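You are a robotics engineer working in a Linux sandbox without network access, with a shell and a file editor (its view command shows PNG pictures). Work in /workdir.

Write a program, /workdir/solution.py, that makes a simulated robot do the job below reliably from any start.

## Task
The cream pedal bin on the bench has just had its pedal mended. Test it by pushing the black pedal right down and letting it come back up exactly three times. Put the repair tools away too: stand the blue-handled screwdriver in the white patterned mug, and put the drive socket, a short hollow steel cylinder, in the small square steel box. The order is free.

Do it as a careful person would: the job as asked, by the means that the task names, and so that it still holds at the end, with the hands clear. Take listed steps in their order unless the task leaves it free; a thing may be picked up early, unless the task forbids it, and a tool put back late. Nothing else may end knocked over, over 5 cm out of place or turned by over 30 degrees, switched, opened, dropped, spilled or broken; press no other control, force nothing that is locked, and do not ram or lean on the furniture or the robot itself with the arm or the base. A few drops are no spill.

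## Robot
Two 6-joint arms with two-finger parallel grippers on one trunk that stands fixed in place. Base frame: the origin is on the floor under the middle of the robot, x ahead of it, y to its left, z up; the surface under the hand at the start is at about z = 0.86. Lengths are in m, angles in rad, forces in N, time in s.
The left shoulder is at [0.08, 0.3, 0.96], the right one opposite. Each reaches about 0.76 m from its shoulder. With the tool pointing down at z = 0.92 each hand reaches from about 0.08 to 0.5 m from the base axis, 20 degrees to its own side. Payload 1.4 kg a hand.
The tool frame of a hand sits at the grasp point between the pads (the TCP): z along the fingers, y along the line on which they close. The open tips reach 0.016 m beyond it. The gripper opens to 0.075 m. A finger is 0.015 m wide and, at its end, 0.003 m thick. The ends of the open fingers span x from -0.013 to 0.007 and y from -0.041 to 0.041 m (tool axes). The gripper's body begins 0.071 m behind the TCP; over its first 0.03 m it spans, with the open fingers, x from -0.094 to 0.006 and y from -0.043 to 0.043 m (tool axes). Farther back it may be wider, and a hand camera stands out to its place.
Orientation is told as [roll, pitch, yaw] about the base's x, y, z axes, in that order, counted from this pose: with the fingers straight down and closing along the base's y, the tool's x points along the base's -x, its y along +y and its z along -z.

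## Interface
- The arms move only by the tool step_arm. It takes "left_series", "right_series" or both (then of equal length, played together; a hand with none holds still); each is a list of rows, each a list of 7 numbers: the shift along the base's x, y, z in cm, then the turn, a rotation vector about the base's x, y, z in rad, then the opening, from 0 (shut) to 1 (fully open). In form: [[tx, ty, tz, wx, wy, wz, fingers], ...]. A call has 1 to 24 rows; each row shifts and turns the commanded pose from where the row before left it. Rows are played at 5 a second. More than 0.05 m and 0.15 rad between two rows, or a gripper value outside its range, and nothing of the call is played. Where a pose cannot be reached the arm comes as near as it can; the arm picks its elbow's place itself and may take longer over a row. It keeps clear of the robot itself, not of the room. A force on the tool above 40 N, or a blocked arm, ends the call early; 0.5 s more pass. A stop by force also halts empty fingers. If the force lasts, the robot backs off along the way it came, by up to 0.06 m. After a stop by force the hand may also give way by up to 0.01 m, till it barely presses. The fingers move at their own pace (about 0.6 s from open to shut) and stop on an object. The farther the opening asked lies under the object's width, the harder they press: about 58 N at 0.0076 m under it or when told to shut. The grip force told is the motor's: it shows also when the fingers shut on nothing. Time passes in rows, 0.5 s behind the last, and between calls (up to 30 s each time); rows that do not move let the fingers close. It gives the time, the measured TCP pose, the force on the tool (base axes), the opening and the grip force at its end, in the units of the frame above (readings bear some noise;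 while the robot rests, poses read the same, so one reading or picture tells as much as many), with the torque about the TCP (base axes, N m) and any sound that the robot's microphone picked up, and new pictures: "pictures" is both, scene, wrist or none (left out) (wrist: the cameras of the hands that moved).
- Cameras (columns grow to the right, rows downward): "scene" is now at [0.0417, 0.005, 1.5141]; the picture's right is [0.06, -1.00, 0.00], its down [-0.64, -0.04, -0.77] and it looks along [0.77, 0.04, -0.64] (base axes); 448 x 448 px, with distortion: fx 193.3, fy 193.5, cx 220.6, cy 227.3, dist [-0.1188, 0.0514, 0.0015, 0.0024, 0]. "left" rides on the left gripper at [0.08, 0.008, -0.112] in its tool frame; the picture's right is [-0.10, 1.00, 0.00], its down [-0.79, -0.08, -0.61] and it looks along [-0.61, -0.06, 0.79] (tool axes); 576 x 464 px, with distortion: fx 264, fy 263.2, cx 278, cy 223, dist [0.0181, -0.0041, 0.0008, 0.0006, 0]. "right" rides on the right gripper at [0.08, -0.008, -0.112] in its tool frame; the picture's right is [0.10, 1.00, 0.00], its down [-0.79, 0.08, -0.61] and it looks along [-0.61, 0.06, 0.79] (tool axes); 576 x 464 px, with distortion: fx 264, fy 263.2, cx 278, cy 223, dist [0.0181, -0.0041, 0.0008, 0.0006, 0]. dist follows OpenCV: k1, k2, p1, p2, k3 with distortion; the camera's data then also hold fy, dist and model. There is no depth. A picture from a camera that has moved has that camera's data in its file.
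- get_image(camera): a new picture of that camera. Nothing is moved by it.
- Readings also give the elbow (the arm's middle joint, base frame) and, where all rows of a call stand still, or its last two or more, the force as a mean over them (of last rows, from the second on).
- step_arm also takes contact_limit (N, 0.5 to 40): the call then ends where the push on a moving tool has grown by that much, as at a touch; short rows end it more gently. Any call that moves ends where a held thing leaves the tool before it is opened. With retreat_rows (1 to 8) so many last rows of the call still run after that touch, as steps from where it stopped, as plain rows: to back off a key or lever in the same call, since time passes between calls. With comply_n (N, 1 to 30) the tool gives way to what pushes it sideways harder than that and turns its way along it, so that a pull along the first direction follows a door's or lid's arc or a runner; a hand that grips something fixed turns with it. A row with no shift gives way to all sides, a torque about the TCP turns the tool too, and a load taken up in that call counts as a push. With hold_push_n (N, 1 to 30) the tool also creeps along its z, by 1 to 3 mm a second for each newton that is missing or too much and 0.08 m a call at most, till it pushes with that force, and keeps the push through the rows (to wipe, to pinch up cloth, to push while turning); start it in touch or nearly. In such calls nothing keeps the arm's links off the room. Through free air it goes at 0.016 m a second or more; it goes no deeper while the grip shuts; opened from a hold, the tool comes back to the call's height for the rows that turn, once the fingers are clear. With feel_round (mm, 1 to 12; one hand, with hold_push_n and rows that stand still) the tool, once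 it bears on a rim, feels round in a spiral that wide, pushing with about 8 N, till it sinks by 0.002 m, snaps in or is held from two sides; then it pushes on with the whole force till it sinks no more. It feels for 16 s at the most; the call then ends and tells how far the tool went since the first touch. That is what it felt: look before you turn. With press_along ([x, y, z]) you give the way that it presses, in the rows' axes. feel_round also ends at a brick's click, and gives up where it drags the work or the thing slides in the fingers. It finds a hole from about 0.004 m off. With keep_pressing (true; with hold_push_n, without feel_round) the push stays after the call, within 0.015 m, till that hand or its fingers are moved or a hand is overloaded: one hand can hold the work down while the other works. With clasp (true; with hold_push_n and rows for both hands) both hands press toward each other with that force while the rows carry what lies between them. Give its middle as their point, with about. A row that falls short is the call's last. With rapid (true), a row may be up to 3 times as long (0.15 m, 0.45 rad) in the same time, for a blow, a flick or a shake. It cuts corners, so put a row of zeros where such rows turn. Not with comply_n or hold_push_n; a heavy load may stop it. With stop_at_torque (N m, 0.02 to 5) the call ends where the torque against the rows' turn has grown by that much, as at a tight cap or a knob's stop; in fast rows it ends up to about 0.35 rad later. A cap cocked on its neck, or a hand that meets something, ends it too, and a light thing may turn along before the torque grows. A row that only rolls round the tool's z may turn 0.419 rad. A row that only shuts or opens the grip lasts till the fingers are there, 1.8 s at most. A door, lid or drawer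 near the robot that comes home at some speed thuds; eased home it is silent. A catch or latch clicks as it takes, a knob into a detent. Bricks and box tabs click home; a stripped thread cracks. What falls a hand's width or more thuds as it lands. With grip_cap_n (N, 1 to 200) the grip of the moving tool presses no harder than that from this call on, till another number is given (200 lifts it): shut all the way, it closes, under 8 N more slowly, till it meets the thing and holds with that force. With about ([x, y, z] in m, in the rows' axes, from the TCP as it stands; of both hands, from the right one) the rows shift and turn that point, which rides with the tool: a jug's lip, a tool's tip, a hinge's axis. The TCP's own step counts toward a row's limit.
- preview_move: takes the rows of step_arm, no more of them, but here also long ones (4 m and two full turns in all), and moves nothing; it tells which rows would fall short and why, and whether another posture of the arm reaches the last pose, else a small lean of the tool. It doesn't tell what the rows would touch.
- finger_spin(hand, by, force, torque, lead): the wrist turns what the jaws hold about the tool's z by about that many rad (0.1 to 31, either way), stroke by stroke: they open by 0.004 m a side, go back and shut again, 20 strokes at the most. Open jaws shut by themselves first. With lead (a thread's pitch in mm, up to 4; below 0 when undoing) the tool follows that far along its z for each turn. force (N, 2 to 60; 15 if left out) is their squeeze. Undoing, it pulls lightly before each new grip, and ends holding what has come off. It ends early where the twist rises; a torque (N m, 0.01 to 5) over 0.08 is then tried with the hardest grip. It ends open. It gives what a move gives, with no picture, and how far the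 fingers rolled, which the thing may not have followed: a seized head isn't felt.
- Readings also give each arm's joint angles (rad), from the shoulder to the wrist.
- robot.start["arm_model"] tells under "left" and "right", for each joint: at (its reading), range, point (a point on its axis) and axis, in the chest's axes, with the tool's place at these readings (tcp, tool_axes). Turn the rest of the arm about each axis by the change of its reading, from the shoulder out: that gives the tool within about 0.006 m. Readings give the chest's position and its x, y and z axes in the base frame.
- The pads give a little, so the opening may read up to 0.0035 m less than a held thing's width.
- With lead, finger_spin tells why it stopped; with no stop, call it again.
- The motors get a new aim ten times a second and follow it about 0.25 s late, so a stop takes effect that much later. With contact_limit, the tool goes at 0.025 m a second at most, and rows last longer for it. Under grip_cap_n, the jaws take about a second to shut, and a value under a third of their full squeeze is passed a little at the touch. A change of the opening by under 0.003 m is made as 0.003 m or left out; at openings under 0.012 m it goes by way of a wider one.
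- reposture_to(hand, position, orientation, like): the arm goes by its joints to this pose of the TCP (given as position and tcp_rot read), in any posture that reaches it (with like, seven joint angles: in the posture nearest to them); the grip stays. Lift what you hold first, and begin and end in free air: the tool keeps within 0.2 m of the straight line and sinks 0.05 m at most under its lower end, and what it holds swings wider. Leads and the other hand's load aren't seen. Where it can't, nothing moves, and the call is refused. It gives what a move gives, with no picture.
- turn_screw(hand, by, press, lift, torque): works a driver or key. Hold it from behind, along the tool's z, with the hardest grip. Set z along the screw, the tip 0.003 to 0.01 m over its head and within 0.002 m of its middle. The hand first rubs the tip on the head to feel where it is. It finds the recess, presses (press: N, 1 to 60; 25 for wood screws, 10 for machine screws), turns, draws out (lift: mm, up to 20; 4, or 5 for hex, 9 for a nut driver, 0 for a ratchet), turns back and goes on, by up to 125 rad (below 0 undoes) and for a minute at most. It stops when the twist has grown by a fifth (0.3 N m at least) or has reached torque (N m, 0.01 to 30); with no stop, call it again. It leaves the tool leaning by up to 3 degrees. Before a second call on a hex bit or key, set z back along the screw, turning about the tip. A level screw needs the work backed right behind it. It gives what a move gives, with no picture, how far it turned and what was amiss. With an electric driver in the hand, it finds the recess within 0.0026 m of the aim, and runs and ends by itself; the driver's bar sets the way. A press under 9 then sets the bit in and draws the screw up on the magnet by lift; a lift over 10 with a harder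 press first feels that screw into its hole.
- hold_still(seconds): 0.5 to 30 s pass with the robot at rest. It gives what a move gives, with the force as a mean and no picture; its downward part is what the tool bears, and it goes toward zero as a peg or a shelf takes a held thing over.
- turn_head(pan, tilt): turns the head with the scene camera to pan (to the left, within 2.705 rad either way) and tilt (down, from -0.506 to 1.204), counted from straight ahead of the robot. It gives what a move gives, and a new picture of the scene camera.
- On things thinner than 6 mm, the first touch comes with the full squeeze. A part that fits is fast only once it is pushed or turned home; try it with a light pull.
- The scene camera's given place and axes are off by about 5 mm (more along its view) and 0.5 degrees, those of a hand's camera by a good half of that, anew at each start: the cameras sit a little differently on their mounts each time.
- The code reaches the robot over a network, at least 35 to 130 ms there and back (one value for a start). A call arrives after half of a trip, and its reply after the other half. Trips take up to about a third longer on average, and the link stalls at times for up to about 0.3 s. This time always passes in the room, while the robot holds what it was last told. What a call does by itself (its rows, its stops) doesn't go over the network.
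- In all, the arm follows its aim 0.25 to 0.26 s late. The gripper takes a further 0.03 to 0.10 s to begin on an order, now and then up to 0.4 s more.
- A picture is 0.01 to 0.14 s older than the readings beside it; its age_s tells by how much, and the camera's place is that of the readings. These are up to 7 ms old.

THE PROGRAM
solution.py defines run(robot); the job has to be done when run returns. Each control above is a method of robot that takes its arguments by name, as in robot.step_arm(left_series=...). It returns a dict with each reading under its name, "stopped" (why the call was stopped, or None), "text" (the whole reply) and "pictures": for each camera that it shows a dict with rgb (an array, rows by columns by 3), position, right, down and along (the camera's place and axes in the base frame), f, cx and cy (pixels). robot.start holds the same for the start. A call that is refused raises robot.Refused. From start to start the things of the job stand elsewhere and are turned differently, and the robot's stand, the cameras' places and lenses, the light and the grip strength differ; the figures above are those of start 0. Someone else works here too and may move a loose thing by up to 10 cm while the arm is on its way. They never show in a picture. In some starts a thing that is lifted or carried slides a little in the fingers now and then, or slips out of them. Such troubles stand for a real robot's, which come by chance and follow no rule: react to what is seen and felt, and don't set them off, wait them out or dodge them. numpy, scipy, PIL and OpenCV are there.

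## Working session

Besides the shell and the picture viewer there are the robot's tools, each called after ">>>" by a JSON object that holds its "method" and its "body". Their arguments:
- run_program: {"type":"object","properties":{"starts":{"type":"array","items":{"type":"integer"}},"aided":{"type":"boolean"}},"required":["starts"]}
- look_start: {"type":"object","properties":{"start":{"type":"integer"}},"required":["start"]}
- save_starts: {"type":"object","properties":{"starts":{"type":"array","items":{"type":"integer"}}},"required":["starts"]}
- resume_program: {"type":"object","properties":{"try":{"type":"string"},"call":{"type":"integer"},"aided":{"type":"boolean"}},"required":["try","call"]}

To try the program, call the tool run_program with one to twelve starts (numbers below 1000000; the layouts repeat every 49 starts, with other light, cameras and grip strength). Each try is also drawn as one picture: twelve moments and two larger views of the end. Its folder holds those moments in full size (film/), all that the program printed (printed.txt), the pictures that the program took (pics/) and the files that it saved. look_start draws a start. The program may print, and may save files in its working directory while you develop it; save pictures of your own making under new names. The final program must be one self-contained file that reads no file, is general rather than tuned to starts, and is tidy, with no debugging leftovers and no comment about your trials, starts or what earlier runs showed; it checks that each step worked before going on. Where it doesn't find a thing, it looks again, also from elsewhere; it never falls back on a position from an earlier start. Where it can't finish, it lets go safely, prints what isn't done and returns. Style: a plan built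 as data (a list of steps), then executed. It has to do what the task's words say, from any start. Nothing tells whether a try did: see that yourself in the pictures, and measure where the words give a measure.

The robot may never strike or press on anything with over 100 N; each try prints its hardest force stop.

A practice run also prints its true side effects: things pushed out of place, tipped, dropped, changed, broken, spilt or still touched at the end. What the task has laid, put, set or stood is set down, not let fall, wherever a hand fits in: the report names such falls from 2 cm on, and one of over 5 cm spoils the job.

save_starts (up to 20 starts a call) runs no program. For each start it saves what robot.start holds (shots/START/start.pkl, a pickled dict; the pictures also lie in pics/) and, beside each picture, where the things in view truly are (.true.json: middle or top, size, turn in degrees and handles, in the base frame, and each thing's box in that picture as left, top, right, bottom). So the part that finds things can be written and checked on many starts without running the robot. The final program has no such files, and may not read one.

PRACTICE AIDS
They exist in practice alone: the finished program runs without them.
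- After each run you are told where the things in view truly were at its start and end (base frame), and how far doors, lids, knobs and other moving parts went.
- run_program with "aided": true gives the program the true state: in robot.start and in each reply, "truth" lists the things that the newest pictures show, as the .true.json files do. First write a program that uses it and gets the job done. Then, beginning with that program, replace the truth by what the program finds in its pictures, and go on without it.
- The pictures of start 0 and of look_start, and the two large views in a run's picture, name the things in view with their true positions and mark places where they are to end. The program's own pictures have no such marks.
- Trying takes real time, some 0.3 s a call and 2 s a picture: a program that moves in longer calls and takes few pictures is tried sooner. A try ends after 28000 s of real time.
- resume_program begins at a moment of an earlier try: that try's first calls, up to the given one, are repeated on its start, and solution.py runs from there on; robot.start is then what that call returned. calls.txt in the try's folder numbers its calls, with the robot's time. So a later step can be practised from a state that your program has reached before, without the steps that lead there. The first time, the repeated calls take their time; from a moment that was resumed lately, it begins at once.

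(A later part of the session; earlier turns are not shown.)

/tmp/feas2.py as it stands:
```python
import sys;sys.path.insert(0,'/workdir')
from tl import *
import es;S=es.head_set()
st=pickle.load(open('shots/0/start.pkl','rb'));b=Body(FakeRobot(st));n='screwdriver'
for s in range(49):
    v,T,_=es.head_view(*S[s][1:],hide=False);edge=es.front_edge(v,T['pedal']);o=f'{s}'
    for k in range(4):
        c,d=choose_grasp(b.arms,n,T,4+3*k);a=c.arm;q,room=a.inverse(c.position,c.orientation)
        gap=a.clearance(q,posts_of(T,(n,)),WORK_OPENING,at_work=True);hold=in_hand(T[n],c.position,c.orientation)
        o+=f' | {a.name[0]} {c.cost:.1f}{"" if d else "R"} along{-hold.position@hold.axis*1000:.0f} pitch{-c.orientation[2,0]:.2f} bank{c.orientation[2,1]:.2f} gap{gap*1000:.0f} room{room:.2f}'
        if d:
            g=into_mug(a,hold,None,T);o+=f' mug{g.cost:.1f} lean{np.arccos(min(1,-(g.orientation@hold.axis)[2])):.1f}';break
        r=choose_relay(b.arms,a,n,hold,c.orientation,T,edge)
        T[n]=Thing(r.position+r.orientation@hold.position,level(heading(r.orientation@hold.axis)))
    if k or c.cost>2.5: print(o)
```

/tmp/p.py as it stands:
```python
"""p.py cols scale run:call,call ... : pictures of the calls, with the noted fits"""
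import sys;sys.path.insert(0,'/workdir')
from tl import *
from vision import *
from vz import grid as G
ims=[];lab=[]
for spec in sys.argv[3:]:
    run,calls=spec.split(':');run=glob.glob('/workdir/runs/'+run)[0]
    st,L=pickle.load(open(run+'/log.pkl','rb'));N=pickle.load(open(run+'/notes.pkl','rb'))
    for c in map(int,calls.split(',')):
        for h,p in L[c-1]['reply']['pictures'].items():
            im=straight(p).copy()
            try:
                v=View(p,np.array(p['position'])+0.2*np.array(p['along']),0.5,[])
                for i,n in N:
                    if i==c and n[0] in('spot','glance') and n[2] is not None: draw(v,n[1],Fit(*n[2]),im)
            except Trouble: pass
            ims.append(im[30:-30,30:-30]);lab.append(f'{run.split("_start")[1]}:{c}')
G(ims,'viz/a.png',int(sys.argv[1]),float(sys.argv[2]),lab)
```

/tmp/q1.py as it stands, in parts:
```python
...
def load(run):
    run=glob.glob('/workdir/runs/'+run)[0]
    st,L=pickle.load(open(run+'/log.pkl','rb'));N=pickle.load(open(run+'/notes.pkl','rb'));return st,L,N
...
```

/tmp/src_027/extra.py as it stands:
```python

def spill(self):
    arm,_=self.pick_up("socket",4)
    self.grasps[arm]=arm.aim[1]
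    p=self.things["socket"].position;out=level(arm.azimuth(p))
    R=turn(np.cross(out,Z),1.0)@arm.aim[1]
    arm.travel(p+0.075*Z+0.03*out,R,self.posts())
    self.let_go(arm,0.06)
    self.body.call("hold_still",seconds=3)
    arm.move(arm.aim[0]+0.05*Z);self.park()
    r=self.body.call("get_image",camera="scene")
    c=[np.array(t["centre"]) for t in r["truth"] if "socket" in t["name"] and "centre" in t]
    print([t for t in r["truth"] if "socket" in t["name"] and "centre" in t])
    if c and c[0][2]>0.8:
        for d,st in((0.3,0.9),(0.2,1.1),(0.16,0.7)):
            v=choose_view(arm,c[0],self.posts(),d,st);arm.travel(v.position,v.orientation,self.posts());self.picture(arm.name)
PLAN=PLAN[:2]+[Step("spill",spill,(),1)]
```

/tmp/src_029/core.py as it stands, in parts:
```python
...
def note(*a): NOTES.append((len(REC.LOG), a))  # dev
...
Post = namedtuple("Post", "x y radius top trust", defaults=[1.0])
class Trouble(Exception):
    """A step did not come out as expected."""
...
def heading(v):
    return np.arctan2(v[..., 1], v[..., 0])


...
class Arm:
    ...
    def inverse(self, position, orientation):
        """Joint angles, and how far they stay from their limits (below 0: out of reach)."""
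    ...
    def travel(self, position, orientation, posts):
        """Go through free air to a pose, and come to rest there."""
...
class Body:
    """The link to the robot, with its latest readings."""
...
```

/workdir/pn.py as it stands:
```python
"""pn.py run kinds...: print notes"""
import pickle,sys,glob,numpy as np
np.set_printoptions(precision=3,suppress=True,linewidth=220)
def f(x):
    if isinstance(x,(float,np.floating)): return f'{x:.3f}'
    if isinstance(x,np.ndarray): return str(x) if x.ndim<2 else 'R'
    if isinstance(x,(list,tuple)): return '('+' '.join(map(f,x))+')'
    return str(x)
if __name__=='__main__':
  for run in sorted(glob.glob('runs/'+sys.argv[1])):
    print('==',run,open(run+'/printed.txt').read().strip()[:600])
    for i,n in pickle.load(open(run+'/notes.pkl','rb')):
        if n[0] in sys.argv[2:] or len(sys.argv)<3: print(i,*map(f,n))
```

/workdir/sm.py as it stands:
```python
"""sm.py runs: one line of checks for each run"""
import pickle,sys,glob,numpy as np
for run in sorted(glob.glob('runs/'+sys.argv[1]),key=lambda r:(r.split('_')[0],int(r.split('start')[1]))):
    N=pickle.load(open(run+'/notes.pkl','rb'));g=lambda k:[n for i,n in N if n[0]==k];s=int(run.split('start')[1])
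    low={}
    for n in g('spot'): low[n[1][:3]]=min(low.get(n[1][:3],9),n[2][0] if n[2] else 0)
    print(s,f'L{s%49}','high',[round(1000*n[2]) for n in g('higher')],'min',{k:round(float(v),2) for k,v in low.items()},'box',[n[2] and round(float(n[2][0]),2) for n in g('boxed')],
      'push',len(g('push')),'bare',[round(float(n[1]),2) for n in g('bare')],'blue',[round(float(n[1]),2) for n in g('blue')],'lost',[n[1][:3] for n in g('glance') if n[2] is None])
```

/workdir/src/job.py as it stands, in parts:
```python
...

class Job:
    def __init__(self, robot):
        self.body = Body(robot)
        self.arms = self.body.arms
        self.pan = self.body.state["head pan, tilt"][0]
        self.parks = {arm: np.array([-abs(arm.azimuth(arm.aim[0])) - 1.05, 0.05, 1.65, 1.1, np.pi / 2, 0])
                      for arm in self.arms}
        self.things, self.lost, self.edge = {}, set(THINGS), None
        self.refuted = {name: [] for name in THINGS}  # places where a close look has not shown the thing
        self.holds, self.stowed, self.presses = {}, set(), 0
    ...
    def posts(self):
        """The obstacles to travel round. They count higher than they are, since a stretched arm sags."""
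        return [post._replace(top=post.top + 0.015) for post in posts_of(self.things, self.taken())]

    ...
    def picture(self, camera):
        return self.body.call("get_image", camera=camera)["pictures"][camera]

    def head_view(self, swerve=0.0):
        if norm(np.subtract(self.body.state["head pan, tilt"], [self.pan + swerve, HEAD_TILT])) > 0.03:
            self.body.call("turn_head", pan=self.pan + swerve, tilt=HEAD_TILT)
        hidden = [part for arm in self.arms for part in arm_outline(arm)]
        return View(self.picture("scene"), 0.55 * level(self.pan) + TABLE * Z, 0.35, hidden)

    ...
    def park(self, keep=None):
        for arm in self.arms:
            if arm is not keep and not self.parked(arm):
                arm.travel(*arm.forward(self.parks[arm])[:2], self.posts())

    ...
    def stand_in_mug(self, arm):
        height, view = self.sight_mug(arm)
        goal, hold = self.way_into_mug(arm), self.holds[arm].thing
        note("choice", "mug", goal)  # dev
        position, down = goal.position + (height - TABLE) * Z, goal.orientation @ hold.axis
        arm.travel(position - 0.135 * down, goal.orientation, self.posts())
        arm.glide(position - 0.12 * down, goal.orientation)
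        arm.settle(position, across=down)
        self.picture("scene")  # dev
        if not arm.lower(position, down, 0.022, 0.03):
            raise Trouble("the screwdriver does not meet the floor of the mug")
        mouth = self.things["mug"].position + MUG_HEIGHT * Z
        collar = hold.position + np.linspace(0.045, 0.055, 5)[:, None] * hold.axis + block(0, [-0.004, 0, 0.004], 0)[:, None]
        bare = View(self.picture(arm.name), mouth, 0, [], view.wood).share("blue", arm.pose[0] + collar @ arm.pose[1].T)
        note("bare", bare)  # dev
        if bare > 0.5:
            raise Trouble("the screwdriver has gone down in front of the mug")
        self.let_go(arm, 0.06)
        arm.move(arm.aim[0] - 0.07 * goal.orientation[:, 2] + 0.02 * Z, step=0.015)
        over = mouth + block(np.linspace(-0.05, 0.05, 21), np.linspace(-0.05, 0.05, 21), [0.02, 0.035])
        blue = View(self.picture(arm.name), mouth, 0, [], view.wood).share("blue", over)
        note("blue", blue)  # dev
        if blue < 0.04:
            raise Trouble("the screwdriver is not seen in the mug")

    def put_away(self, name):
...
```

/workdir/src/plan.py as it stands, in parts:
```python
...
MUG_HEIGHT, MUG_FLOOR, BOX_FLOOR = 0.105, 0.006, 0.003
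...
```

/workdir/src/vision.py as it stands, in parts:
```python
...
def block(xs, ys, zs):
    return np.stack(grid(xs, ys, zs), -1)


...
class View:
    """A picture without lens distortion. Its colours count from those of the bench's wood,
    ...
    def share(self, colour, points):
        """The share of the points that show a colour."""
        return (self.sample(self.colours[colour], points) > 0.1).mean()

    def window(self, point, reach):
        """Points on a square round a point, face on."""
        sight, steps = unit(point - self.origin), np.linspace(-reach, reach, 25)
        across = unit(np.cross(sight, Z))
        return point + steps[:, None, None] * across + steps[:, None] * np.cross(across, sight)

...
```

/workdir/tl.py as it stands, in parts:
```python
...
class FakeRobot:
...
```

```bash
cd /workdir && export OMP_NUM_THREADS=1 OPENBLAS_NUM_THREADS=1 && python - <<'EOF'
def sub(f,a,b):
    s=open('src/'+f).read();assert s.count(a)==1,(f,a,s.count(a));open('src/'+f,'w').write(s.replace(a,b))
sub('job.py','''        arm.travel(position - 0.135 * down, goal.orientation, self.posts())
''','''        mouth = self.things["mug"].position + MUG_HEIGHT * Z
        arm.travel(position - 0.15 * down, goal.orientation, self.posts() + [Post(*mouth[:2], 0.06, height + 0.115)])
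''')
sub('job.py','''        mouth = self.things["mug"].position + MUG_HEIGHT * Z
        collar =''','''        collar =''')
sub('job.py','''        over = mouth + block(np.linspace(-0.05, 0.05, 21), np.linspace(-0.05, 0.05, 21), [0.02, 0.035])
        blue = View(self.picture(arm.name), mouth, 0, [], view.wood).share("blue", over)
        note("blue", blue)  # dev
        if blue < 0.04:
            raise Trouble("the screwdriver is not seen in the mug")
''','''        if not sticks_out(View(self.picture(arm.name), mouth, 0, [], view.wood), mouth):
            self.park()
            if not sticks_out(self.head_view(heading(mouth) - self.pan), mouth):
                raise Trouble("the screwdriver is not seen in the mug")
''')
sub('job.py','''class Job:
''','''def sticks_out(view, mouth):
    """Whether the screwdriver's handle shows over the mouth of the mug."""
    note("blue", view.share("blue", view.window(mouth + 0.025 * Z, 0.05)))  # dev
    return view.share("blue", view.window(mouth + 0.025 * Z, 0.05)) > 0.02


class Job:
''')
EOF
python /tmp/feas2.py
```

```text
0 | l 4.3R along-8 pitch0.30 bank0.00 gap57 room0.63 | l 1.2 along2 pitch-0.15 bank0.00 gap72 room0.29 mug0.8 lean0.1
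4 | l 4.3R along-8 pitch0.15 bank0.10 gap82 room0.62 | l 1.2 along2 pitch-0.15 bank0.00 gap72 room0.27 mug0.9 lean0.1
5 | l 4.2R along-8 pitch0.15 bank0.00 gap61 room0.67 | l 0.9 along-10 pitch-0.00 bank0.00 gap71 room0.24 mug0.3 lean0.0
6 | r 5.5R along13 pitch0.68 bank0.00 gap24 room0.45 | l 1.1 along2 pitch-0.15 bank0.00 gap32 room0.23 mug0.6 lean0.0
7 | l 7.3R along4 pitch-0.14 bank0.30 gap13 room0.34 | l 1.0 along2 pitch-0.15 bank0.00 gap70 room0.25 mug0.6 lean0.0
8 | r 4.4R along-8 pitch0.29 bank0.10 gap58 room0.58 | l 3.4 along-10 pitch-0.43 bank0.10 gap42 room0.15 mug1.2 lean0.2
10 | l 3.6 along2 pitch-0.15 bank0.20 gap28 room0.52 mug0.6 lean0.0
11 | l 4.1R along-8 pitch0.15 bank0.00 gap85 room0.66 | l 1.0 along2 pitch-0.15 bank0.00 gap72 room0.23 mug0.6 lean0.0
12 | l 3.1 along2 pitch0.30 bank0.00 gap33 room0.57 mug2.9 lean0.2
13 | l 7.2R along38 pitch-0.29 bank-0.10 gap13 room0.51 | l 2.3 along2 pitch0.15 bank-0.10 gap29 room0.66 mug1.4 lean0.1
14 | l 3.1 along-10 pitch-0.00 bank0.20 gap78 room0.58 mug0.3 lean0.0
15 | l 4.5R along-8 pitch0.29 bank-0.10 gap43 room0.61 | l 1.1 along-10 pitch-0.30 bank0.00 gap40 room0.35 mug0.2 lean0.0
16 | l 5.2R along13 pitch0.68 bank0.00 gap29 room0.89 | l 3.4 along2 pitch0.30 bank0.00 gap33 room0.49 mug2.9 lean0.2
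17 | l 4.4R along2 pitch0.43 bank0.00 gap56 room0.73 | l 1.4 along-10 pitch0.15 bank0.00 gap85 room0.72 mug0.9 lean0.0
18 | l 4.3R along2 pitch0.43 bank0.00 gap46 room0.50 | l 1.5 along2 pitch0.15 bank0.00 gap42 room0.57 mug1.4 lean0.1
19 | l 5.0R along1 pitch0.68 bank0.00 gap30 room0.45 | l 7.7R along1 pitch0.56 bank0.00 gap48 room0.47 | l 8.3 along2 pitch0.28 bank-0.30 gap29 room0.43 mug2.9 lean0.2
27 | r 4.2R along-8 pitch0.30 bank0.00 gap82 room0.68 | r 1.0 along2 pitch-0.15 bank0.00 gap72 room0.29 mug0.6 lean0.0
28 | l 4.5 along2 pitch0.30 bank0.00 gap16 room0.56 mug3.1 lean0.2
31 | l 4.1R along-8 pitch0.15 bank0.00 gap38 room0.68 | l 1.0 along2 pitch-0.15 bank0.00 gap34 room0.27 mug0.6 lean0.0
32 | l 6.1R along4 pitch-0.29 bank0.10 gap13 room0.58 | l 3.1 along2 pitch0.15 bank-0.10 gap19 room0.62 mug1.4 lean0.1
35 | l 3.4 along2 pitch-0.15 bank0.20 gap64 room0.29 mug0.8 lean0.1
37 | l 2.7 along2 pitch-0.00 bank-0.10 gap81 room0.50 mug1.4 lean0.0
41 | l 4.7R along1 pitch0.56 bank0.00 gap48 room0.55 | l 1.4 along-10 pitch0.15 bank0.00 gap85 room0.55 mug0.9 lean0.0
43 | l 2.5 along2 pitch-0.29 bank0.10 gap56 room0.40 mug1.1 lean0.1
46 | l 2.5 along2 pitch-0.00 bank-0.10 gap18 room0.47 mug0.8 lean0.0
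48 | l 4.1R along-8 pitch0.15 bank0.00 gap85 room0.67 | l 1.0 along2 pitch-0.00 bank0.00 gap83 room0.36 mug0.8 lean0.0
```

```bash
cd /workdir && python build.py dev
```

```text
1318 lines
```

>>> {"method": "run_program", "body": {"starts": [996,980,987,993,1012,1006,1007,992,1023,1021,986,988]}}

```text
start 996: the program ran to its end; ended at 189 s after 152 calls; force stops 0; side effects: none; picture: runs/030_start996/film.png
truly, at the start (base frame, m): pedal middle [0.642, -0.05, 0.899], turned to -0.0 degrees (shut 0.0, open 6.0); 70 mm blue screwdriver middle [0.551, 0.205, 0.873], turned 128.0 degrees; site mug top [0.715, 0.184, 0.866], turned 27.0 degrees; 19 mm drive socket middle [0.524, -0.268, 0.875], turned -51.0 degrees; steel back box top [0.536, -0.192, 0.863], turned 98.0 degrees; steel back box middle [0.536, -0.192, 0.872], turned 98.0 degrees; voltage pen middle [0.703, -0.388, 0.87], turned 85.0 degrees; voltage pen switch middle [0.698, -0.441, 0.884], turned to -0.0 degrees (shut 0.0, open 40.0); stud finder middle [0.61, 0.57, 0.874], turned -80.0 degrees; patterned mug middle [0.732, 0.192, 0.913], turned 27.0 degrees
truly, at the end (base frame, m): pedal middle [0.642, -0.05, 0.899], turned to -0.0 degrees (shut 0.0, open 6.0); 70 mm blue screwdriver middle [0.728, 0.182, 0.942], turned 161.0 degrees; site mug top [0.715, 0.184, 0.866], turned 27.0 degrees; 19 mm drive socket middle [0.537, -0.193, 0.879], turned -69.0 degrees; steel back box top [0.536, -0.192, 0.863], turned 98.0 degrees; stud finder middle [0.61, 0.57, 0.874], turned -80.0 degrees
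truly, parts that move: pedal turns from 0 (shut) to 6 (open) degrees: -0 at the start, -0 to 6.5 on the way, -0 at the end; voltage pen switch turns from 0 (shut) to 40 (open) degrees: -0 at the start, -0 to -0 on the way, -0 at the end; pedal bin lid turns from 0 (shut) to 94 (open) degrees: -0 at the start, -0 to 22 on the way, -0 at the end; stud finder switch turns from 0 (shut) to 40 (open) degrees: -0 at the start, -0 to -0 on the way, -0 at the end; wall screw slides from 0 (shut) to 20 (open) mm: 0 at the start, 0 to 0 on the way, 0 at the end
All done.

start 980: the program ran to its end; ended at 210 s after 152 calls; force stops 0; side effects: none; picture: runs/030_start980/film.png
truly, at the start (base frame, m): pedal middle [0.618, 0.05, 0.899], turned to -0.0 degrees (shut 0.0, open 6.0); 70 mm blue screwdriver middle [0.529, 0.141, 0.873], turned 16.0 degrees; site mug top [0.757, 0.302, 0.866], turned 80.0 degrees; 19 mm drive socket middle [0.387, -0.068, 0.875], turned 139.0 degrees; steel back box top [0.458, -0.152, 0.863], turned 125.0 degrees; steel back box middle [0.458, -0.152, 0.872], turned 125.0 degrees; voltage pen middle [0.679, -0.288, 0.87], turned 85.0 degrees; patterned mug middle [0.76, 0.32, 0.913], turned 80.0 degrees; pedal bin middle [0.768, 0.05, 1.032], turned -90.0 degrees
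truly, at the end (base frame, m): pedal middle [0.618, 0.05, 0.899], turned to -0.0 degrees (shut 0.0, open 6.0); 70 mm blue screwdriver middle [0.745, 0.3, 0.942], turned 21.0 degrees; site mug top [0.757, 0.302, 0.866], turned 80.0 degrees; 19 mm drive socket middle [0.459, -0.154, 0.879], turned 131.0 degrees; steel back box top [0.458, -0.151, 0.863], turned 125.0 degrees; stud finder middle [0.41, 0.67, 0.874], turned -80.0 degrees
truly, parts that move: pedal turns from 0 (shut) to 6 (open) degrees: -0 at the start, -0 to 6.5 on the way, -0 at the end; voltage pen switch turns from 0 (shut) to 40 (open) degrees: -0 at the start, -0 to -0 on the way, -0 at the end; pedal bin lid turns from 0 (shut) to 94 (open) degrees: -0 at the start, -0 to 21.4 on the way, -0 at the end; wall screw slides from 0 (shut) to 20 (open) mm: 0 at the start, 0 to 0 on the way, 0 at the end
All done.

start 987: the program ran to its end; ended at 209 s after 156 calls; force stops 0; side effects: none; picture: runs/030_start987/film.png
truly, at the start (base frame, m): pedal middle [0.669, -0.05, 0.899], turned to -0.0 degrees (shut 0.0, open 6.0); 70 mm blue screwdriver middle [0.585, 0.156, 0.873], turned -116.0 degrees; site mug top [0.704, 0.178, 0.866], turned -20.0 degrees; 19 mm drive socket middle [0.455, -0.108, 0.875], turned 178.0 degrees; steel back box middle [0.625, -0.397, 0.872], turned 132.0 degrees; stud finder middle [0.51, 0.57, 0.874], turned -80.0 degrees; patterned mug middle [0.721, 0.172, 0.913], turned -20.0 degrees; voltage pen middle [0.73, -0.388, 0.87], turned 85.0 degrees; voltage pen switch middle [0.725, -0.441, 0.884], turned to -0.0 degrees (shut 0.0, open 40.0)
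truly, at the end (base frame, m): pedal middle [0.669, -0.05, 0.899], turned to -0.0 degrees (shut 0.0, open 6.0); 70 mm blue screwdriver middle [0.691, 0.183, 0.943], turned -48.0 degrees; site mug top [0.704, 0.178, 0.866], turned -20.0 degrees; 19 mm drive socket middle [0.631, -0.402, 0.879], turned 148.0 degrees; steel back box top [0.63, -0.4, 0.863], turned 132.0 degrees; stud finder middle [0.51, 0.57, 0.874], turned -80.0 degrees
truly, parts that move: pedal turns from 0 (shut) to 6 (open) degrees: -0 at the start, -0 to 6.5 on the way, -0 at the end; voltage pen switch turns from 0 (shut) to 40 (open) degrees: -0 at the start, -0 to -0 on the way, -0 at the end; stud finder switch turns from 0 (shut) to 40 (open) degrees: -0 at the start, -0 to -0 on the way, -0 at the end; pedal bin lid turns from 0 (shut) to 94 (open) degrees: -0 at the start, -0 to 29.5 on the way, -0 at the end; wall screw slides from 0 (shut) to 20 (open) mm: 0 at the start, 0 to 0 on the way, 0 at the end
All done.

start 993: the program ran to its end; ended at 199 s after 156 calls; force stops 0; side effects: none; picture: runs/030_start993/film.png
truly, at the start (base frame, m): pedal middle [0.6, 0.07, 0.899], turned to -0.0 degrees (shut 0.0, open 6.0); 70 mm blue screwdriver middle [0.465, 0.305, 0.873], turned 101.0 degrees; site mug top [0.566, 0.276, 0.866], turned 77.0 degrees; 19 mm drive socket middle [0.53, -0.054, 0.875], turned 100.0 degrees; steel back box top [0.491, -0.139, 0.863], turned 152.0 degrees; patterned mug middle [0.57, 0.294, 0.913], turned 77.0 degrees; steel back box middle [0.491, -0.139, 0.872], turned 152.0 degrees; voltage pen middle [0.661, -0.268, 0.87], turned 85.0 degrees; stud finder middle [0.51, 0.57, 0.874], turned -80.0 degrees; pedal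 bin middle [0.75, 0.07, 1.032], turned -90.0 degrees
truly, at the end (base frame, m): pedal middle [0.6, 0.07, 0.899], turned to -0.0 degrees (shut 0.0, open 6.0); 70 mm blue screwdriver middle [0.58, 0.272, 0.944], turned 126.0 degrees; 19 mm drive socket middle [0.484, -0.141, 0.879], turned 83.0 degrees; steel back box top [0.491, -0.139, 0.863], turned 152.0 degrees; stud finder middle [0.51, 0.57, 0.874], turned -80.0 degrees; extractor nozzle middle [0.451, 0.877, 0.889], turned 1.0 degrees
truly, parts that move: pedal turns from 0 (shut) to 6 (open) degrees: -0 at the start, -0 to 6.5 on the way, -0 at the end; pedal bin lid turns from 0 (shut) to 94 (open) degrees: -0 at the start, -0 to 26.2 on the way, -0 at the end; stud finder switch turns from 0 (shut) to 40 (open) degrees: -0 at the start, -0 to -0 on the way, -0 at the end; voltage pen switch turns from 0 (shut) to 40 (open) degrees: -0 at the start, -0 to -0 on the way, -0 at the end; wall screw slides from 0 (shut) to 20 (open) mm: 0 at the start, 0 to 0 on the way, 0 at the end
All done.

start 1012: the program ran to its end; ended at 199 s after 151 calls; force stops 0; side effects: none; picture: runs/030_start1012/film.png
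truly, at the start (base frame, m): pedal middle [0.6, 0.004, 0.899], turned to -0.0 degrees (shut 0.0, open 6.0); 70 mm blue screwdriver middle [0.433, 0.204, 0.873], turned -94.0 degrees; 19 mm drive socket middle [0.412, 0.006, 0.875], turned 36.0 degrees; steel back box top [0.488, -0.201, 0.863], turned -8.0 degrees; steel back box middle [0.488, -0.201, 0.872], turned -8.0 degrees; patterned mug middle [0.535, 0.294, 0.913], turned 96.0 degrees; voltage pen middle [0.661, -0.334, 0.87], turned 85.0 degrees; stud finder middle [0.51, 0.57, 0.874], turned -80.0 degrees
truly, at the end (base frame, m): pedal middle [0.6, 0.004, 0.899], turned to -0.0 degrees (shut 0.0, open 6.0); 70 mm blue screwdriver middle [0.55, 0.272, 0.943], turned 160.0 degrees; 19 mm drive socket middle [0.491, -0.204, 0.879], turned 19.0 degrees; steel back box top [0.488, -0.201, 0.863], turned -8.0 degrees; stud finder middle [0.51, 0.57, 0.874], turned -80.0 degrees; extractor nozzle middle [0.451, 0.877, 0.889], turned 1.0 degrees; patterned mug middle [0.535, 0.294, 0.913], turned 96.0 degrees
truly, parts that move: pedal turns from 0 (shut) to 6 (open) degrees: -0 at the start, -0 to 6.5 on the way, -0 at the end; pedal bin lid turns from 0 (shut) to 94 (open) degrees: -0 at the start, -0 to 27.8 on the way, -0 at the end; stud finder switch turns from 0 (shut) to 40 (open) degrees: -0 at the start, -0 to -0 on the way, -0 at the end; voltage pen switch turns from 0 (shut) to 40 (open) degrees: -0 at the start, -0 to -0 on the way, -0 at the end
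All done.

start 1006: the program ran to its end; ended at 153 s after 125 calls; force stops 0; side effects: none; picture: runs/030_start1006/film.png
truly, at the start (base frame, m): pedal middle [0.449, 0.47, 0.899], turned to -0.0 degrees (shut 0.0, open 6.0); 70 mm blue screwdriver middle [0.233, 0.498, 0.873], turned -150.0 degrees; site mug top [0.295, 0.769, 0.866], turned -51.0 degrees; 19 mm drive socket middle [0.484, 0.337, 0.875], turned 130.0 degrees; steel back box top [0.525, 0.15, 0.863], turned 51.0 degrees; patterned mug middle [0.307, 0.754, 0.913], turned -51.0 degrees; stud finder switch middle [-0.008, 0.798, 0.893], turned to -0.0 degrees (shut 0.0, open 40.0); stud finder middle [-0.007, 0.799, 0.874], turned -35.0 degrees; pedal bin middle [0.555, 0.576, 1.032], turned -45.0 degrees
truly, at the end (base frame, m): pedal middle [0.449, 0.47, 0.899], turned to -0.0 degrees (shut 0.0, open 6.0); 70 mm blue screwdriver middle [0.283, 0.768, 0.943], turned 12.0 degrees; site mug top [0.296, 0.768, 0.866], turned -54.0 degrees; 19 mm drive socket middle [0.521, 0.147, 0.879], turned 107.0 degrees; steel back box top [0.525, 0.15, 0.863], turned 51.0 degrees; stud finder middle [-0.007, 0.799, 0.874], turned -35.0 degrees
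truly, parts that move: pedal turns from 0 (shut) to 6 (open) degrees: -0 at the start, -0 to 6.5 on the way, -0 at the end; stud finder switch turns from 0 (shut) to 40 (open) degrees: -0 at the start, -0 to -0 on the way, -0 at the end; pedal bin lid turns from 0 (shut) to 94 (open) degrees: -0 at the start, -0 to 38.1 on the way, -0 at the end; voltage pen switch turns from 0 (shut) to 40 (open) degrees: -0 at the start, -0 to -0 on the way, -0 at the end; wall screw slides from 0 (shut) to 20 (open) mm: 0 at the start, 0 to 0 on the way, 0 at the end
All done.

start 1007: the program ran to its end; ended at 188 s after 150 calls; force stops 0; side effects: none; picture: runs/030_start1007/film.png
truly, at the start (base frame, m): pedal middle [0.465, -0.536, 0.899], turned to -0.0 degrees (shut 0.0, open 6.0); 70 mm blue screwdriver middle [0.561, -0.176, 0.873], turned 21.0 degrees; site mug top [0.711, -0.407, 0.866], turned 156.0 degrees; 19 mm drive socket middle [0.406, -0.431, 0.875], turned -83.0 degrees; steel back box middle [0.319, -0.657, 0.872], turned -131.0 degrees; voltage pen middle [0.27, -0.818, 0.87], turned 40.0 degrees; pedal bin middle [0.571, -0.642, 1.032], turned -135.0 degrees
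truly, at the end (base frame, m): pedal middle [0.465, -0.536, 0.899], turned to -0.0 degrees (shut 0.0, open 6.0); 70 mm blue screwdriver middle [0.721, -0.4, 0.942], turned -139.0 degrees; 19 mm drive socket middle [0.318, -0.662, 0.879], turned -140.0 degrees; steel back box top [0.319, -0.657, 0.863], turned -131.0 degrees
truly, parts that move: pedal turns from 0 (shut) to 6 (open) degrees: -0 at the start, -0 to 6.5 on the way, -0 at the end; pedal bin lid turns from 0 (shut) to 94 (open) degrees: -0 at the start, -0 to 31.9 on the way, -0 at the end; voltage pen switch turns from 0 (shut) to 40 (open) degrees: -0 at the start, -0 to -0 on the way, -0 at the end; stud finder switch turns from 0 (shut) to 40 (open) degrees: -0 at the start, -0 to -0 on the way, -0 at the end; wall screw slides from 0 (shut) to 20 (open) mm: 0 at the start, 0 to 0 on the way, 0 at the end
All done.

start 992: the program ran to its end; ended at 189 s after 142 calls; force stops 0; side effects: none; picture: runs/030_start992/film.png
truly, at the start (base frame, m): pedal middle [0.6, 0.13, 0.899], turned to -0.0 degrees (shut 0.0, open 6.0); 70 mm blue screwdriver middle [0.5, 0.248, 0.873], turned -171.0 degrees; 19 mm drive socket middle [0.614, -0.027, 0.875], turned 91.0 degrees; steel back box top [0.486, 0.013, 0.863], turned 61.0 degrees; patterned mug middle [0.603, 0.446, 0.913], turned 91.0 degrees; voltage pen middle [0.661, -0.208, 0.87], turned 85.0 degrees; steel back box middle [0.486, 0.013, 0.872], turned 61.0 degrees; pedal bin middle [0.75, 0.13, 1.032], turned -90.0 degrees
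truly, at the end (base frame, m): pedal middle [0.6, 0.13, 0.899], turned to -0.0 degrees (shut 0.0, open 6.0); 70 mm blue screwdriver middle [0.615, 0.426, 0.943], turned 180.0 degrees; 19 mm drive socket middle [0.488, 0.021, 0.879], turned 102.0 degrees; steel back box top [0.486, 0.013, 0.863], turned 61.0 degrees; stud finder middle [0.51, 0.62, 0.874], turned -80.0 degrees; extractor nozzle middle [0.451, 0.927, 0.889], turned 1.0 degrees; patterned mug middle [0.602, 0.446, 0.913], turned 91.0 degrees
truly, parts that move: pedal turns from 0 (shut) to 6 (open) degrees: -0 at the start, -0 to 6.5 on the way, -0 at the end; pedal bin lid turns from 0 (shut) to 94 (open) degrees: -0 at the start, -0 to 25.3 on the way, -0 at the end; stud finder switch turns from 0 (shut) to 40 (open) degrees: -0 at the start, -0 to -0 on the way, -0 at the end; wall screw slides from 0 (shut) to 20 (open) mm: 0 at the start, 0 to 0 on the way, 0 at the end
All done.

start 1023: the program ran to its end; ended at 165 s after 124 calls; force stops 0; side effects: none; picture: runs/030_start1023/film.png
truly, at the start (base frame, m): pedal middle [0.734, -0.05, 0.899], turned to -0.0 degrees (shut 0.0, open 6.0); 70 mm blue screwdriver middle [0.531, 0.094, 0.873], turned 46.0 degrees; site mug top [0.748, 0.239, 0.866], turned 160.0 degrees; 19 mm drive socket middle [0.663, -0.097, 0.875], turned 82.0 degrees; steel back box top [0.571, -0.235, 0.863], turned 118.0 degrees; steel back box middle [0.571, -0.235, 0.872], turned 118.0 degrees; stud finder middle [0.51, 0.57, 0.874], turned -80.0 degrees; patterned mug middle [0.73, 0.245, 0.913], turned 160.0 degrees; voltage pen middle [0.795, -0.388, 0.87], turned 85.0 degrees; voltage pen switch middle [0.79, -0.441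, 0.884], turned to -0.0 degrees (shut 0.0, open 40.0)
truly, at the end (base frame, m): pedal middle [0.734, -0.05, 0.899], turned to -0.0 degrees (shut 0.0, open 6.0); 70 mm blue screwdriver middle [0.735, 0.241, 0.943], turned -6.0 degrees; site mug top [0.748, 0.239, 0.866], turned 160.0 degrees; 19 mm drive socket middle [0.579, -0.234, 0.879], turned 71.0 degrees; steel back box top [0.571, -0.235, 0.863], turned 118.0 degrees; stud finder switch middle [0.508, 0.57, 0.893], turned to -0.0 degrees (shut 0.0, open 40.0); stud finder middle [0.51, 0.57, 0.874], turned -80.0 degrees
truly, parts that move: pedal turns from 0 (shut) to 6 (open) degrees: -0 at the start, -0 to 6.5 on the way, -0 at the end; voltage pen switch turns from 0 (shut) to 40 (open) degrees: -0 at the start, -0 to -0 on the way, -0 at the end; stud finder switch turns from 0 (shut) to 40 (open) degrees: -0 at the start, -0 to -0 on the way, -0 at the end; pedal bin lid turns from 0 (shut) to 94 (open) degrees: -0 at the start, -0 to 34 on the way, -0 at the end; wall screw slides from 0 (shut) to 20 (open) mm: 0 at the start, 0 to 0 on the way, 0 at the end
All done.

start 1021: the program ran to its end; ended at 194 s after 154 calls; force stops 0; side effects: none; picture: runs/030_start1021/film.png
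truly, at the start (base frame, m): pedal middle [0.734, -0.05, 0.899], turned to -0.0 degrees (shut 0.0, open 6.0); 70 mm blue screwdriver middle [0.524, 0.096, 0.873], turned 113.0 degrees; site mug top [0.732, 0.352, 0.866], turned 163.0 degrees; 19 mm drive socket middle [0.494, -0.146, 0.875], turned 103.0 degrees; steel back box middle [0.676, -0.378, 0.872], turned -155.0 degrees; stud finder middle [0.51, 0.57, 0.874], turned -80.0 degrees; patterned mug middle [0.714, 0.357, 0.913], turned 163.0 degrees; voltage pen middle [0.795, -0.388, 0.87], turned 85.0 degrees; voltage pen switch middle [0.79, -0.441, 0.884], turned to -0.0 degrees (shut 0.0, open 40.0)
truly, at the end (base frame, m): pedal middle [0.734, -0.05, 0.899], turned to -0.0 degrees (shut 0.0, open 6.0); 70 mm blue screwdriver middle [0.743, 0.346, 0.942], turned 157.0 degrees; site mug top [0.732, 0.352, 0.866], turned 163.0 degrees; 19 mm drive socket middle [0.672, -0.375, 0.879], turned 71.0 degrees; steel back box top [0.678, -0.378, 0.863], turned -155.0 degrees; stud finder middle [0.51, 0.57, 0.874], turned -80.0 degrees; extractor nozzle middle [0.451, 0.877, 0.889], turned 1.0 degrees
truly, parts that move: pedal turns from 0 (shut) to 6 (open) degrees: -0 at the start, -0 to 6.5 on the way, -0 at the end; voltage pen switch turns from 0 (shut) to 40 (open) degrees: -0 at the start, -0 to -0 on the way, -0 at the end; pedal bin lid turns from 0 (shut) to 94 (open) degrees: -0 at the start, -0 to 20.9 on the way, -0 at the end; wall screw slides from 0 (shut) to 20 (open) mm: 0 at the start, 0 to 0 on the way, 0 at the end
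All done.

start 986: the program ran to its end; ended at 241 s after 181 calls; force stops 0; side effects: none; picture: runs/030_start986/film.png
truly, at the start (base frame, m): pedal middle [0.6, -0.098, 0.899], turned to -0.0 degrees (shut 0.0, open 6.0); 70 mm blue screwdriver middle [0.502, 0.055, 0.873], turned -171.0 degrees; 19 mm drive socket middle [0.462, -0.345, 0.875], turned 160.0 degrees; steel back box middle [0.55, -0.3, 0.872], turned -166.0 degrees; patterned mug middle [0.626, 0.171, 0.913], turned 51.0 degrees; stud finder middle [0.51, 0.57, 0.874], turned -80.0 degrees; voltage pen middle [0.661, -0.436, 0.87], turned 85.0 degrees; voltage pen switch middle [0.656, -0.489, 0.884], turned to -0.0 degrees (shut 0.0, open 40.0); pedal bin middle [0.75, -0.098, 1.032], turned -90.0 degrees
truly, at the end (base frame, m): pedal middle [0.6, -0.098, 0.899], turned to -0.0 degrees (shut 0.0, open 6.0); 70 mm blue screwdriver middle [0.624, 0.165, 0.943], turned -150.0 degrees; 19 mm drive socket middle [0.551, -0.299, 0.879], turned 158.0 degrees; steel back box top [0.551, -0.298, 0.863], turned -166.0 degrees; stud finder switch middle [0.508, 0.57, 0.893], turned to -0.0 degrees (shut 0.0, open 40.0); stud finder middle [0.51, 0.57, 0.874], turned -80.0 degrees
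truly, parts that move: pedal turns from 0 (shut) to 6 (open) degrees: -0 at the start, -0 to 6.5 on the way, -0 at the end; voltage pen switch turns from 0 (shut) to 40 (open) degrees: -0 at the start, -0 to -0 on the way, -0 at the end; stud finder switch turns from 0 (shut) to 40 (open) degrees: -0 at the start, -0 to -0 on the way, -0 at the end; pedal bin lid turns from 0 (shut) to 94 (open) degrees: -0 at the start, -0 to 19.7 on the way, -0 at the end; wall screw slides from 0 (shut) to 20 (open) mm: 0 at the start, 0 to 0 on the way, 0 at the end
stand the screwdriver in the mug: the screwdriver is not seen at any one place
All done.

start 988: the program ran to its end; ended at 204 s after 151 calls; force stops 0; side effects: none; picture: runs/030_start988/film.png
truly, at the start (base frame, m): pedal middle [0.65, -0.162, 0.899], turned to -0.0 degrees (shut 0.0, open 6.0); 70 mm blue screwdriver middle [0.555, -0.067, 0.873], turned 11.0 degrees; site mug top [0.742, 0.166, 0.866], turned -85.0 degrees; 19 mm drive socket middle [0.619, -0.362, 0.875], turned 10.0 degrees; steel back box top [0.489, -0.457, 0.863], turned 179.0 degrees; steel back box middle [0.489, -0.457, 0.872], turned 179.0 degrees; stud finder switch middle [0.558, 0.52, 0.893], turned to -0.0 degrees (shut 0.0, open 40.0); stud finder middle [0.56, 0.52, 0.874], turned -80.0 degrees; patterned mug middle [0.744, 0.147, 0.913], turned -85.0 degrees; voltage pen middle [0.711, -0.5, 0.87], turned 85.0 degrees; voltage pen switch middle [0.706, -0.553, 0.884], turned to -0.0 degrees (shut 0.0, open 40.0); pedal bin middle [0.8, -0.162, 1.032], turned -90.0 degrees
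truly, at the end (base frame, m): pedal middle [0.65, -0.162, 0.899], turned to -0.0 degrees (shut 0.0, open 6.0); 70 mm blue screwdriver middle [0.735, 0.172, 0.943], turned -15.0 degrees; site mug top [0.746, 0.166, 0.866], turned -86.0 degrees; 19 mm drive socket middle [0.494, -0.464, 0.879], turned -4.0 degrees; steel back box top [0.489, -0.458, 0.863], turned 179.0 degrees; steel back box middle [0.489, -0.458, 0.872], turned 179.0 degrees; stud finder middle [0.56, 0.52, 0.874], turned -80.0 degrees; extractor nozzle middle [0.501, 0.827, 0.889], turned 1.0 degrees
truly, parts that move: pedal turns from 0 (shut) to 6 (open) degrees: -0 at the start, -0 to 6.5 on the way, -0 at the end; stud finder switch turns from 0 (shut) to 40 (open) degrees: -0 at the start, -0 to -0 on the way, -0 at the end; voltage pen switch turns from 0 (shut) to 40 (open) degrees: -0 at the start, -0 to -0 on the way, -0 at the end; pedal bin lid turns from 0 (shut) to 94 (open) degrees: -0 at the start, -0 to 36.8 on the way, -0 at the end; wall screw slides from 0 (shut) to 20 (open) mm: 0 at the start, 0 to 0 on the way, 0 at the end
All done.
```

```bash
cd /workdir && export OMP_NUM_THREADS=1 && python sm.py '030*' && python pn.py '030_start986' spot choice glance | grep -e screw | head -40; python pn.py '030_start996' lid push released
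```

```text
980 L0 high [0, -1, 7] min {'soc': 0.58, 'box': 0.33, 'ped': 0.41, 'scr': 0.65, 'mug': 0.39} box [0.59] push 3 bare [0.0] blue [0.16] lost []
986 L6 high [3, 0, 7] min {'soc': 0.58, 'box': 0.29, 'ped': 0.32, 'scr': 0.41, 'mug': 0.52} box [0.58] push 3 bare [0.0] blue [0.11] lost []
987 L7 high [4, 4, -3] min {'soc': 0.55, 'box': 0.33, 'ped': 0.37, 'scr': 0.65, 'mug': 0.47} box [0.62] push 3 bare [0.0] blue [0.19] lost []
988 L8 high [4, 1, 1] min {'soc': 0.58, 'box': 0.45, 'ped': 0.39, 'scr': 0.69, 'mug': 0.47} box [0.64] push 3 bare [0.0] blue [0.19] lost []
992 L12 high [1, 1] min {'soc': 0.55, 'box': 0.31, 'ped': 0.38, 'scr': 0.4, 'mug': 0.47} box [0.69] push 3 bare [0.0] blue [0.01, 0.18] lost ['mug', 'mug', 'mug', 'mug', 'mug']
993 L13 high [-3, 2, 5] min {'soc': 0.5, 'box': 0.3, 'ped': 0.34, 'scr': 0.56, 'mug': 0.4} box [0.61] push 3 bare [0.0] blue [0.07] lost []
996 L16 high [9, 10, -6] min {'soc': 0.5, 'box': 0.25, 'ped': 0.36, 'scr': 0.38, 'mug': 0.46} box [0.64] push 3 bare [0.0] blue [0.05] lost []
1006 L26 high [0, 2] min {'soc': 0.58, 'box': 0.32, 'ped': 0.39, 'scr': 0.54, 'mug': 0.46} box [0.51] push 3 bare [0.0] blue [0.15] lost []
1007 L27 high [3, -3, 5] min {'soc': 0.59, 'box': 0.35, 'ped': 0.28, 'scr': 0.66, 'mug': 0.38} box [0.58] push 3 bare [0.0] blue [0.1] lost []
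1012 L32 high [3, -2, 4] min {'soc': 0.6, 'box': 0.37, 'ped': 0.33, 'scr': 0.44, 'mug': 0.39} box [0.57] push 3 bare [0.0] blue [0.07] lost []
1021 L41 high [4, 9, 1] min {'soc': 0.53, 'box': 0.26, 'ped': 0.3, 'scr': 0.41, 'mug': 0.29} box [0.64] push 3 bare [0.0] blue [0.04] lost ['box']
1023 L43 high [7, -6] min {'soc': 0.56, 'box': 0.34, 'ped': 0.33, 'scr': 0.76, 'mug': 0.44} box [0.61] push 3 bare [0.0] blue [0.2] lost []
== runs/030_start986 stand the screwdriver in the mug: the screwdriver is not seen at any one place
3 glance screwdriver (0.489 [0.563 0.068 0.872] R 0)
4 glance screwdriver (0.493 [0.564 0.068 0.873] R 0)
20 glance screwdriver (0.490 [0.563 0.068 0.872] R 0)
37 glance screwdriver (0.490 [0.563 0.067 0.873] R 0)
56 glance screwdriver (0.499 [0.564 0.067 0.872] R 0)
74 glance screwdriver (0.504 [0.564 0.068 0.872] R 0)
92 glance screwdriver (0.501 [0.564 0.068 0.873] R 0)
92 choice screwdriver (5.175 left [0.551 0.066 0.882] R)
95 spot screwdriver (0.417 [0.551 0.063 0.87 ] R 0)
96 choice screwdriver (4.954 left [0.544 0.062 0.881] R)
98 spot screwdriver (0.426 [0.554 0.064 0.871] R 0)
99 choice screwdriver (5.040 left [0.554 0.064 0.882] R)
101 spot screwdriver (0.440 [0.551 0.065 0.872] R 0)
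102 choice screwdriver (4.968 left [0.544 0.064 0.882] R)
104 spot screwdriver (0.440 [0.556 0.064 0.872] R 0)
109 glance screwdriver (0.495 [0.563 0.068 0.872] R 0)
109 choice screwdriver (5.156 left [0.551 0.065 0.882] R)
111 spot screwdriver (0.414 [0.547 0.063 0.874] R 0)
112 choice screwdriver (4.868 left [0.539 0.062 0.881] R)
114 spot screwdriver (0.426 [0.55  0.063 0.875] R 0)
115 choice screwdriver (4.963 left [0.55  0.063 0.882] R)
117 spot screwdriver (0.443 [0.551 0.064 0.871] R 0)
118 choice screwdriver (4.971 left [0.545 0.063 0.882] R)
120 spot screwdriver (0.441 [0.548 0.062 0.873] R 0)
122 spot screwdriver (0.415 [0.548 0.064 0.877] R 0)
144 glance screwdriver (0.448 [0.465 0.142 0.872] R 0)
144 choice screwdriver (2.105 left [0.466 0.132 0.878] R)
146 spot screwdriver (0.557 [0.456 0.132 0.871] R 0)
148 spot screwdriver (0.444 [0.457 0.128 0.867] R 0)
== runs/030_start996 All done.
46 push [-0.     0.003 -0.031] [ 0.001  0.044  0.057  0.034 -0.062  0.021] click
47 lid -0.955
49 released clickthud
50 lid 0.578
63 push [-0.     0.004 -0.03 ] [-0.     0.055  0.034  0.064 -0.065  0.02 ] click
64 lid -0.973
66 released clickthud
67 lid 0.580
80 push [-0.001  0.005 -0.03 ] [-0.003  0.053  0.039  0.059 -0.066  0.018] click
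81 lid -0.970
83 released clickthud
84 lid 0.579
```

View /workdir/runs/030_start996/film.png

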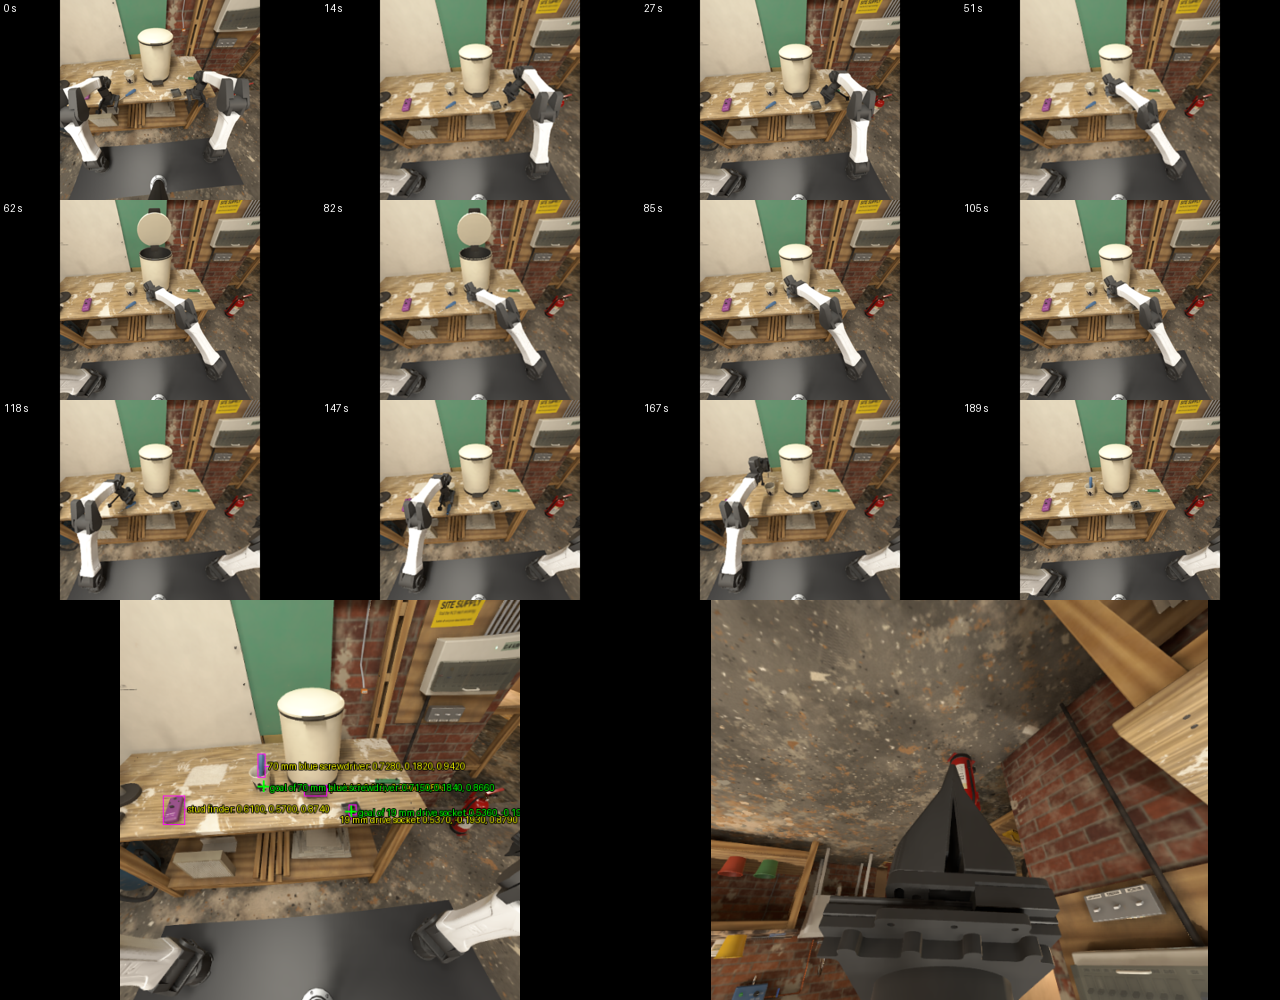

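```bash
cd /workdir && export OMP_NUM_THREADS=1 && cat > /tmp/q2.py <<'EOF'
import sys;sys.path.insert(0,'/tmp')
from q1 import *
st,L,N=load('030_start986');b=Body(FakeRobot(st))
for i,n in N:
    if n[0] in('glance','spot') and n[1]=='screwdriver' and 90<i<125: f=n[2];print(i,n[0],f[1],'head %.2f'%heading(f[2][:,0]),'axis z %.2f'%f[2][2,0])
    if n[0]=='choice' and n[1]=='screwdriver' and i<125:
        c=n[2];a=b.arms[c[1]=='right'];q,room=a.inverse(c[2],c[3]);print(i,'choice',c[2],q,room,'x head %.2f'%heading(c[3][:,0]))
EOF
python /tmp/q2.py; python /tmp/p.py 3 0.9 '030_start986:95,98,122' '030_start992:138' '030_start1021:153' 
```

```text
92 glance [0.564 0.068 0.873] head -2.98 axis z 0.00
92 choice [0.551 0.066 0.882] [0.542 0.717 1.355 0.452 2.028 0.557] 0.8147322823612082 x head -2.98
95 spot [0.551 0.063 0.87 ] head 0.12 axis z -0.08
96 choice [0.544 0.062 0.881] [0.547 0.854 1.056 0.788 2.    0.542] 0.5154964473303236 x head -3.09
98 spot [0.554 0.064 0.871] head -3.02 axis z -0.03
99 choice [0.554 0.064 0.882] [0.537 0.717 1.359 0.433 2.004 0.519] 0.8186959910234444 x head -3.02
101 spot [0.551 0.065 0.872] head 0.14 axis z -0.08
102 choice [0.544 0.064 0.882] [0.549 0.689 1.405 0.423 2.017 0.539] 0.8651807425476195 x head -3.01
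104 spot [0.556 0.064 0.872] head -2.99 axis z -0.03
109 glance [0.563 0.068 0.872] head -2.98 axis z 0.00
109 choice [0.551 0.065 0.882] [0.543 0.717 1.356 0.453 2.029 0.558] 0.8160230744781038 x head -2.98
111 spot [0.547 0.063 0.874] head 0.13 axis z -0.09
112 choice [0.539 0.062 0.881] [0.552 0.838 1.084 0.779 2.003 0.551] 0.5439936177406253 x head -3.08
114 spot [0.55  0.063 0.875] head -3.01 axis z -0.03
115 choice [0.55  0.063 0.882] [0.544 0.708 1.373 0.431 2.01  0.529] 0.8331786548118931 x head -3.01
117 spot [0.551 0.064 0.871] head 0.14 axis z -0.08
118 choice [0.545 0.063 0.882] [0.551 0.694 1.395 0.431 2.022 0.547] 0.8547928056863008 x head -3.00
120 spot [0.548 0.062 0.873] head 0.13 axis z -0.10
122 spot [0.548 0.064 0.877] head 0.12 axis z -0.13
```

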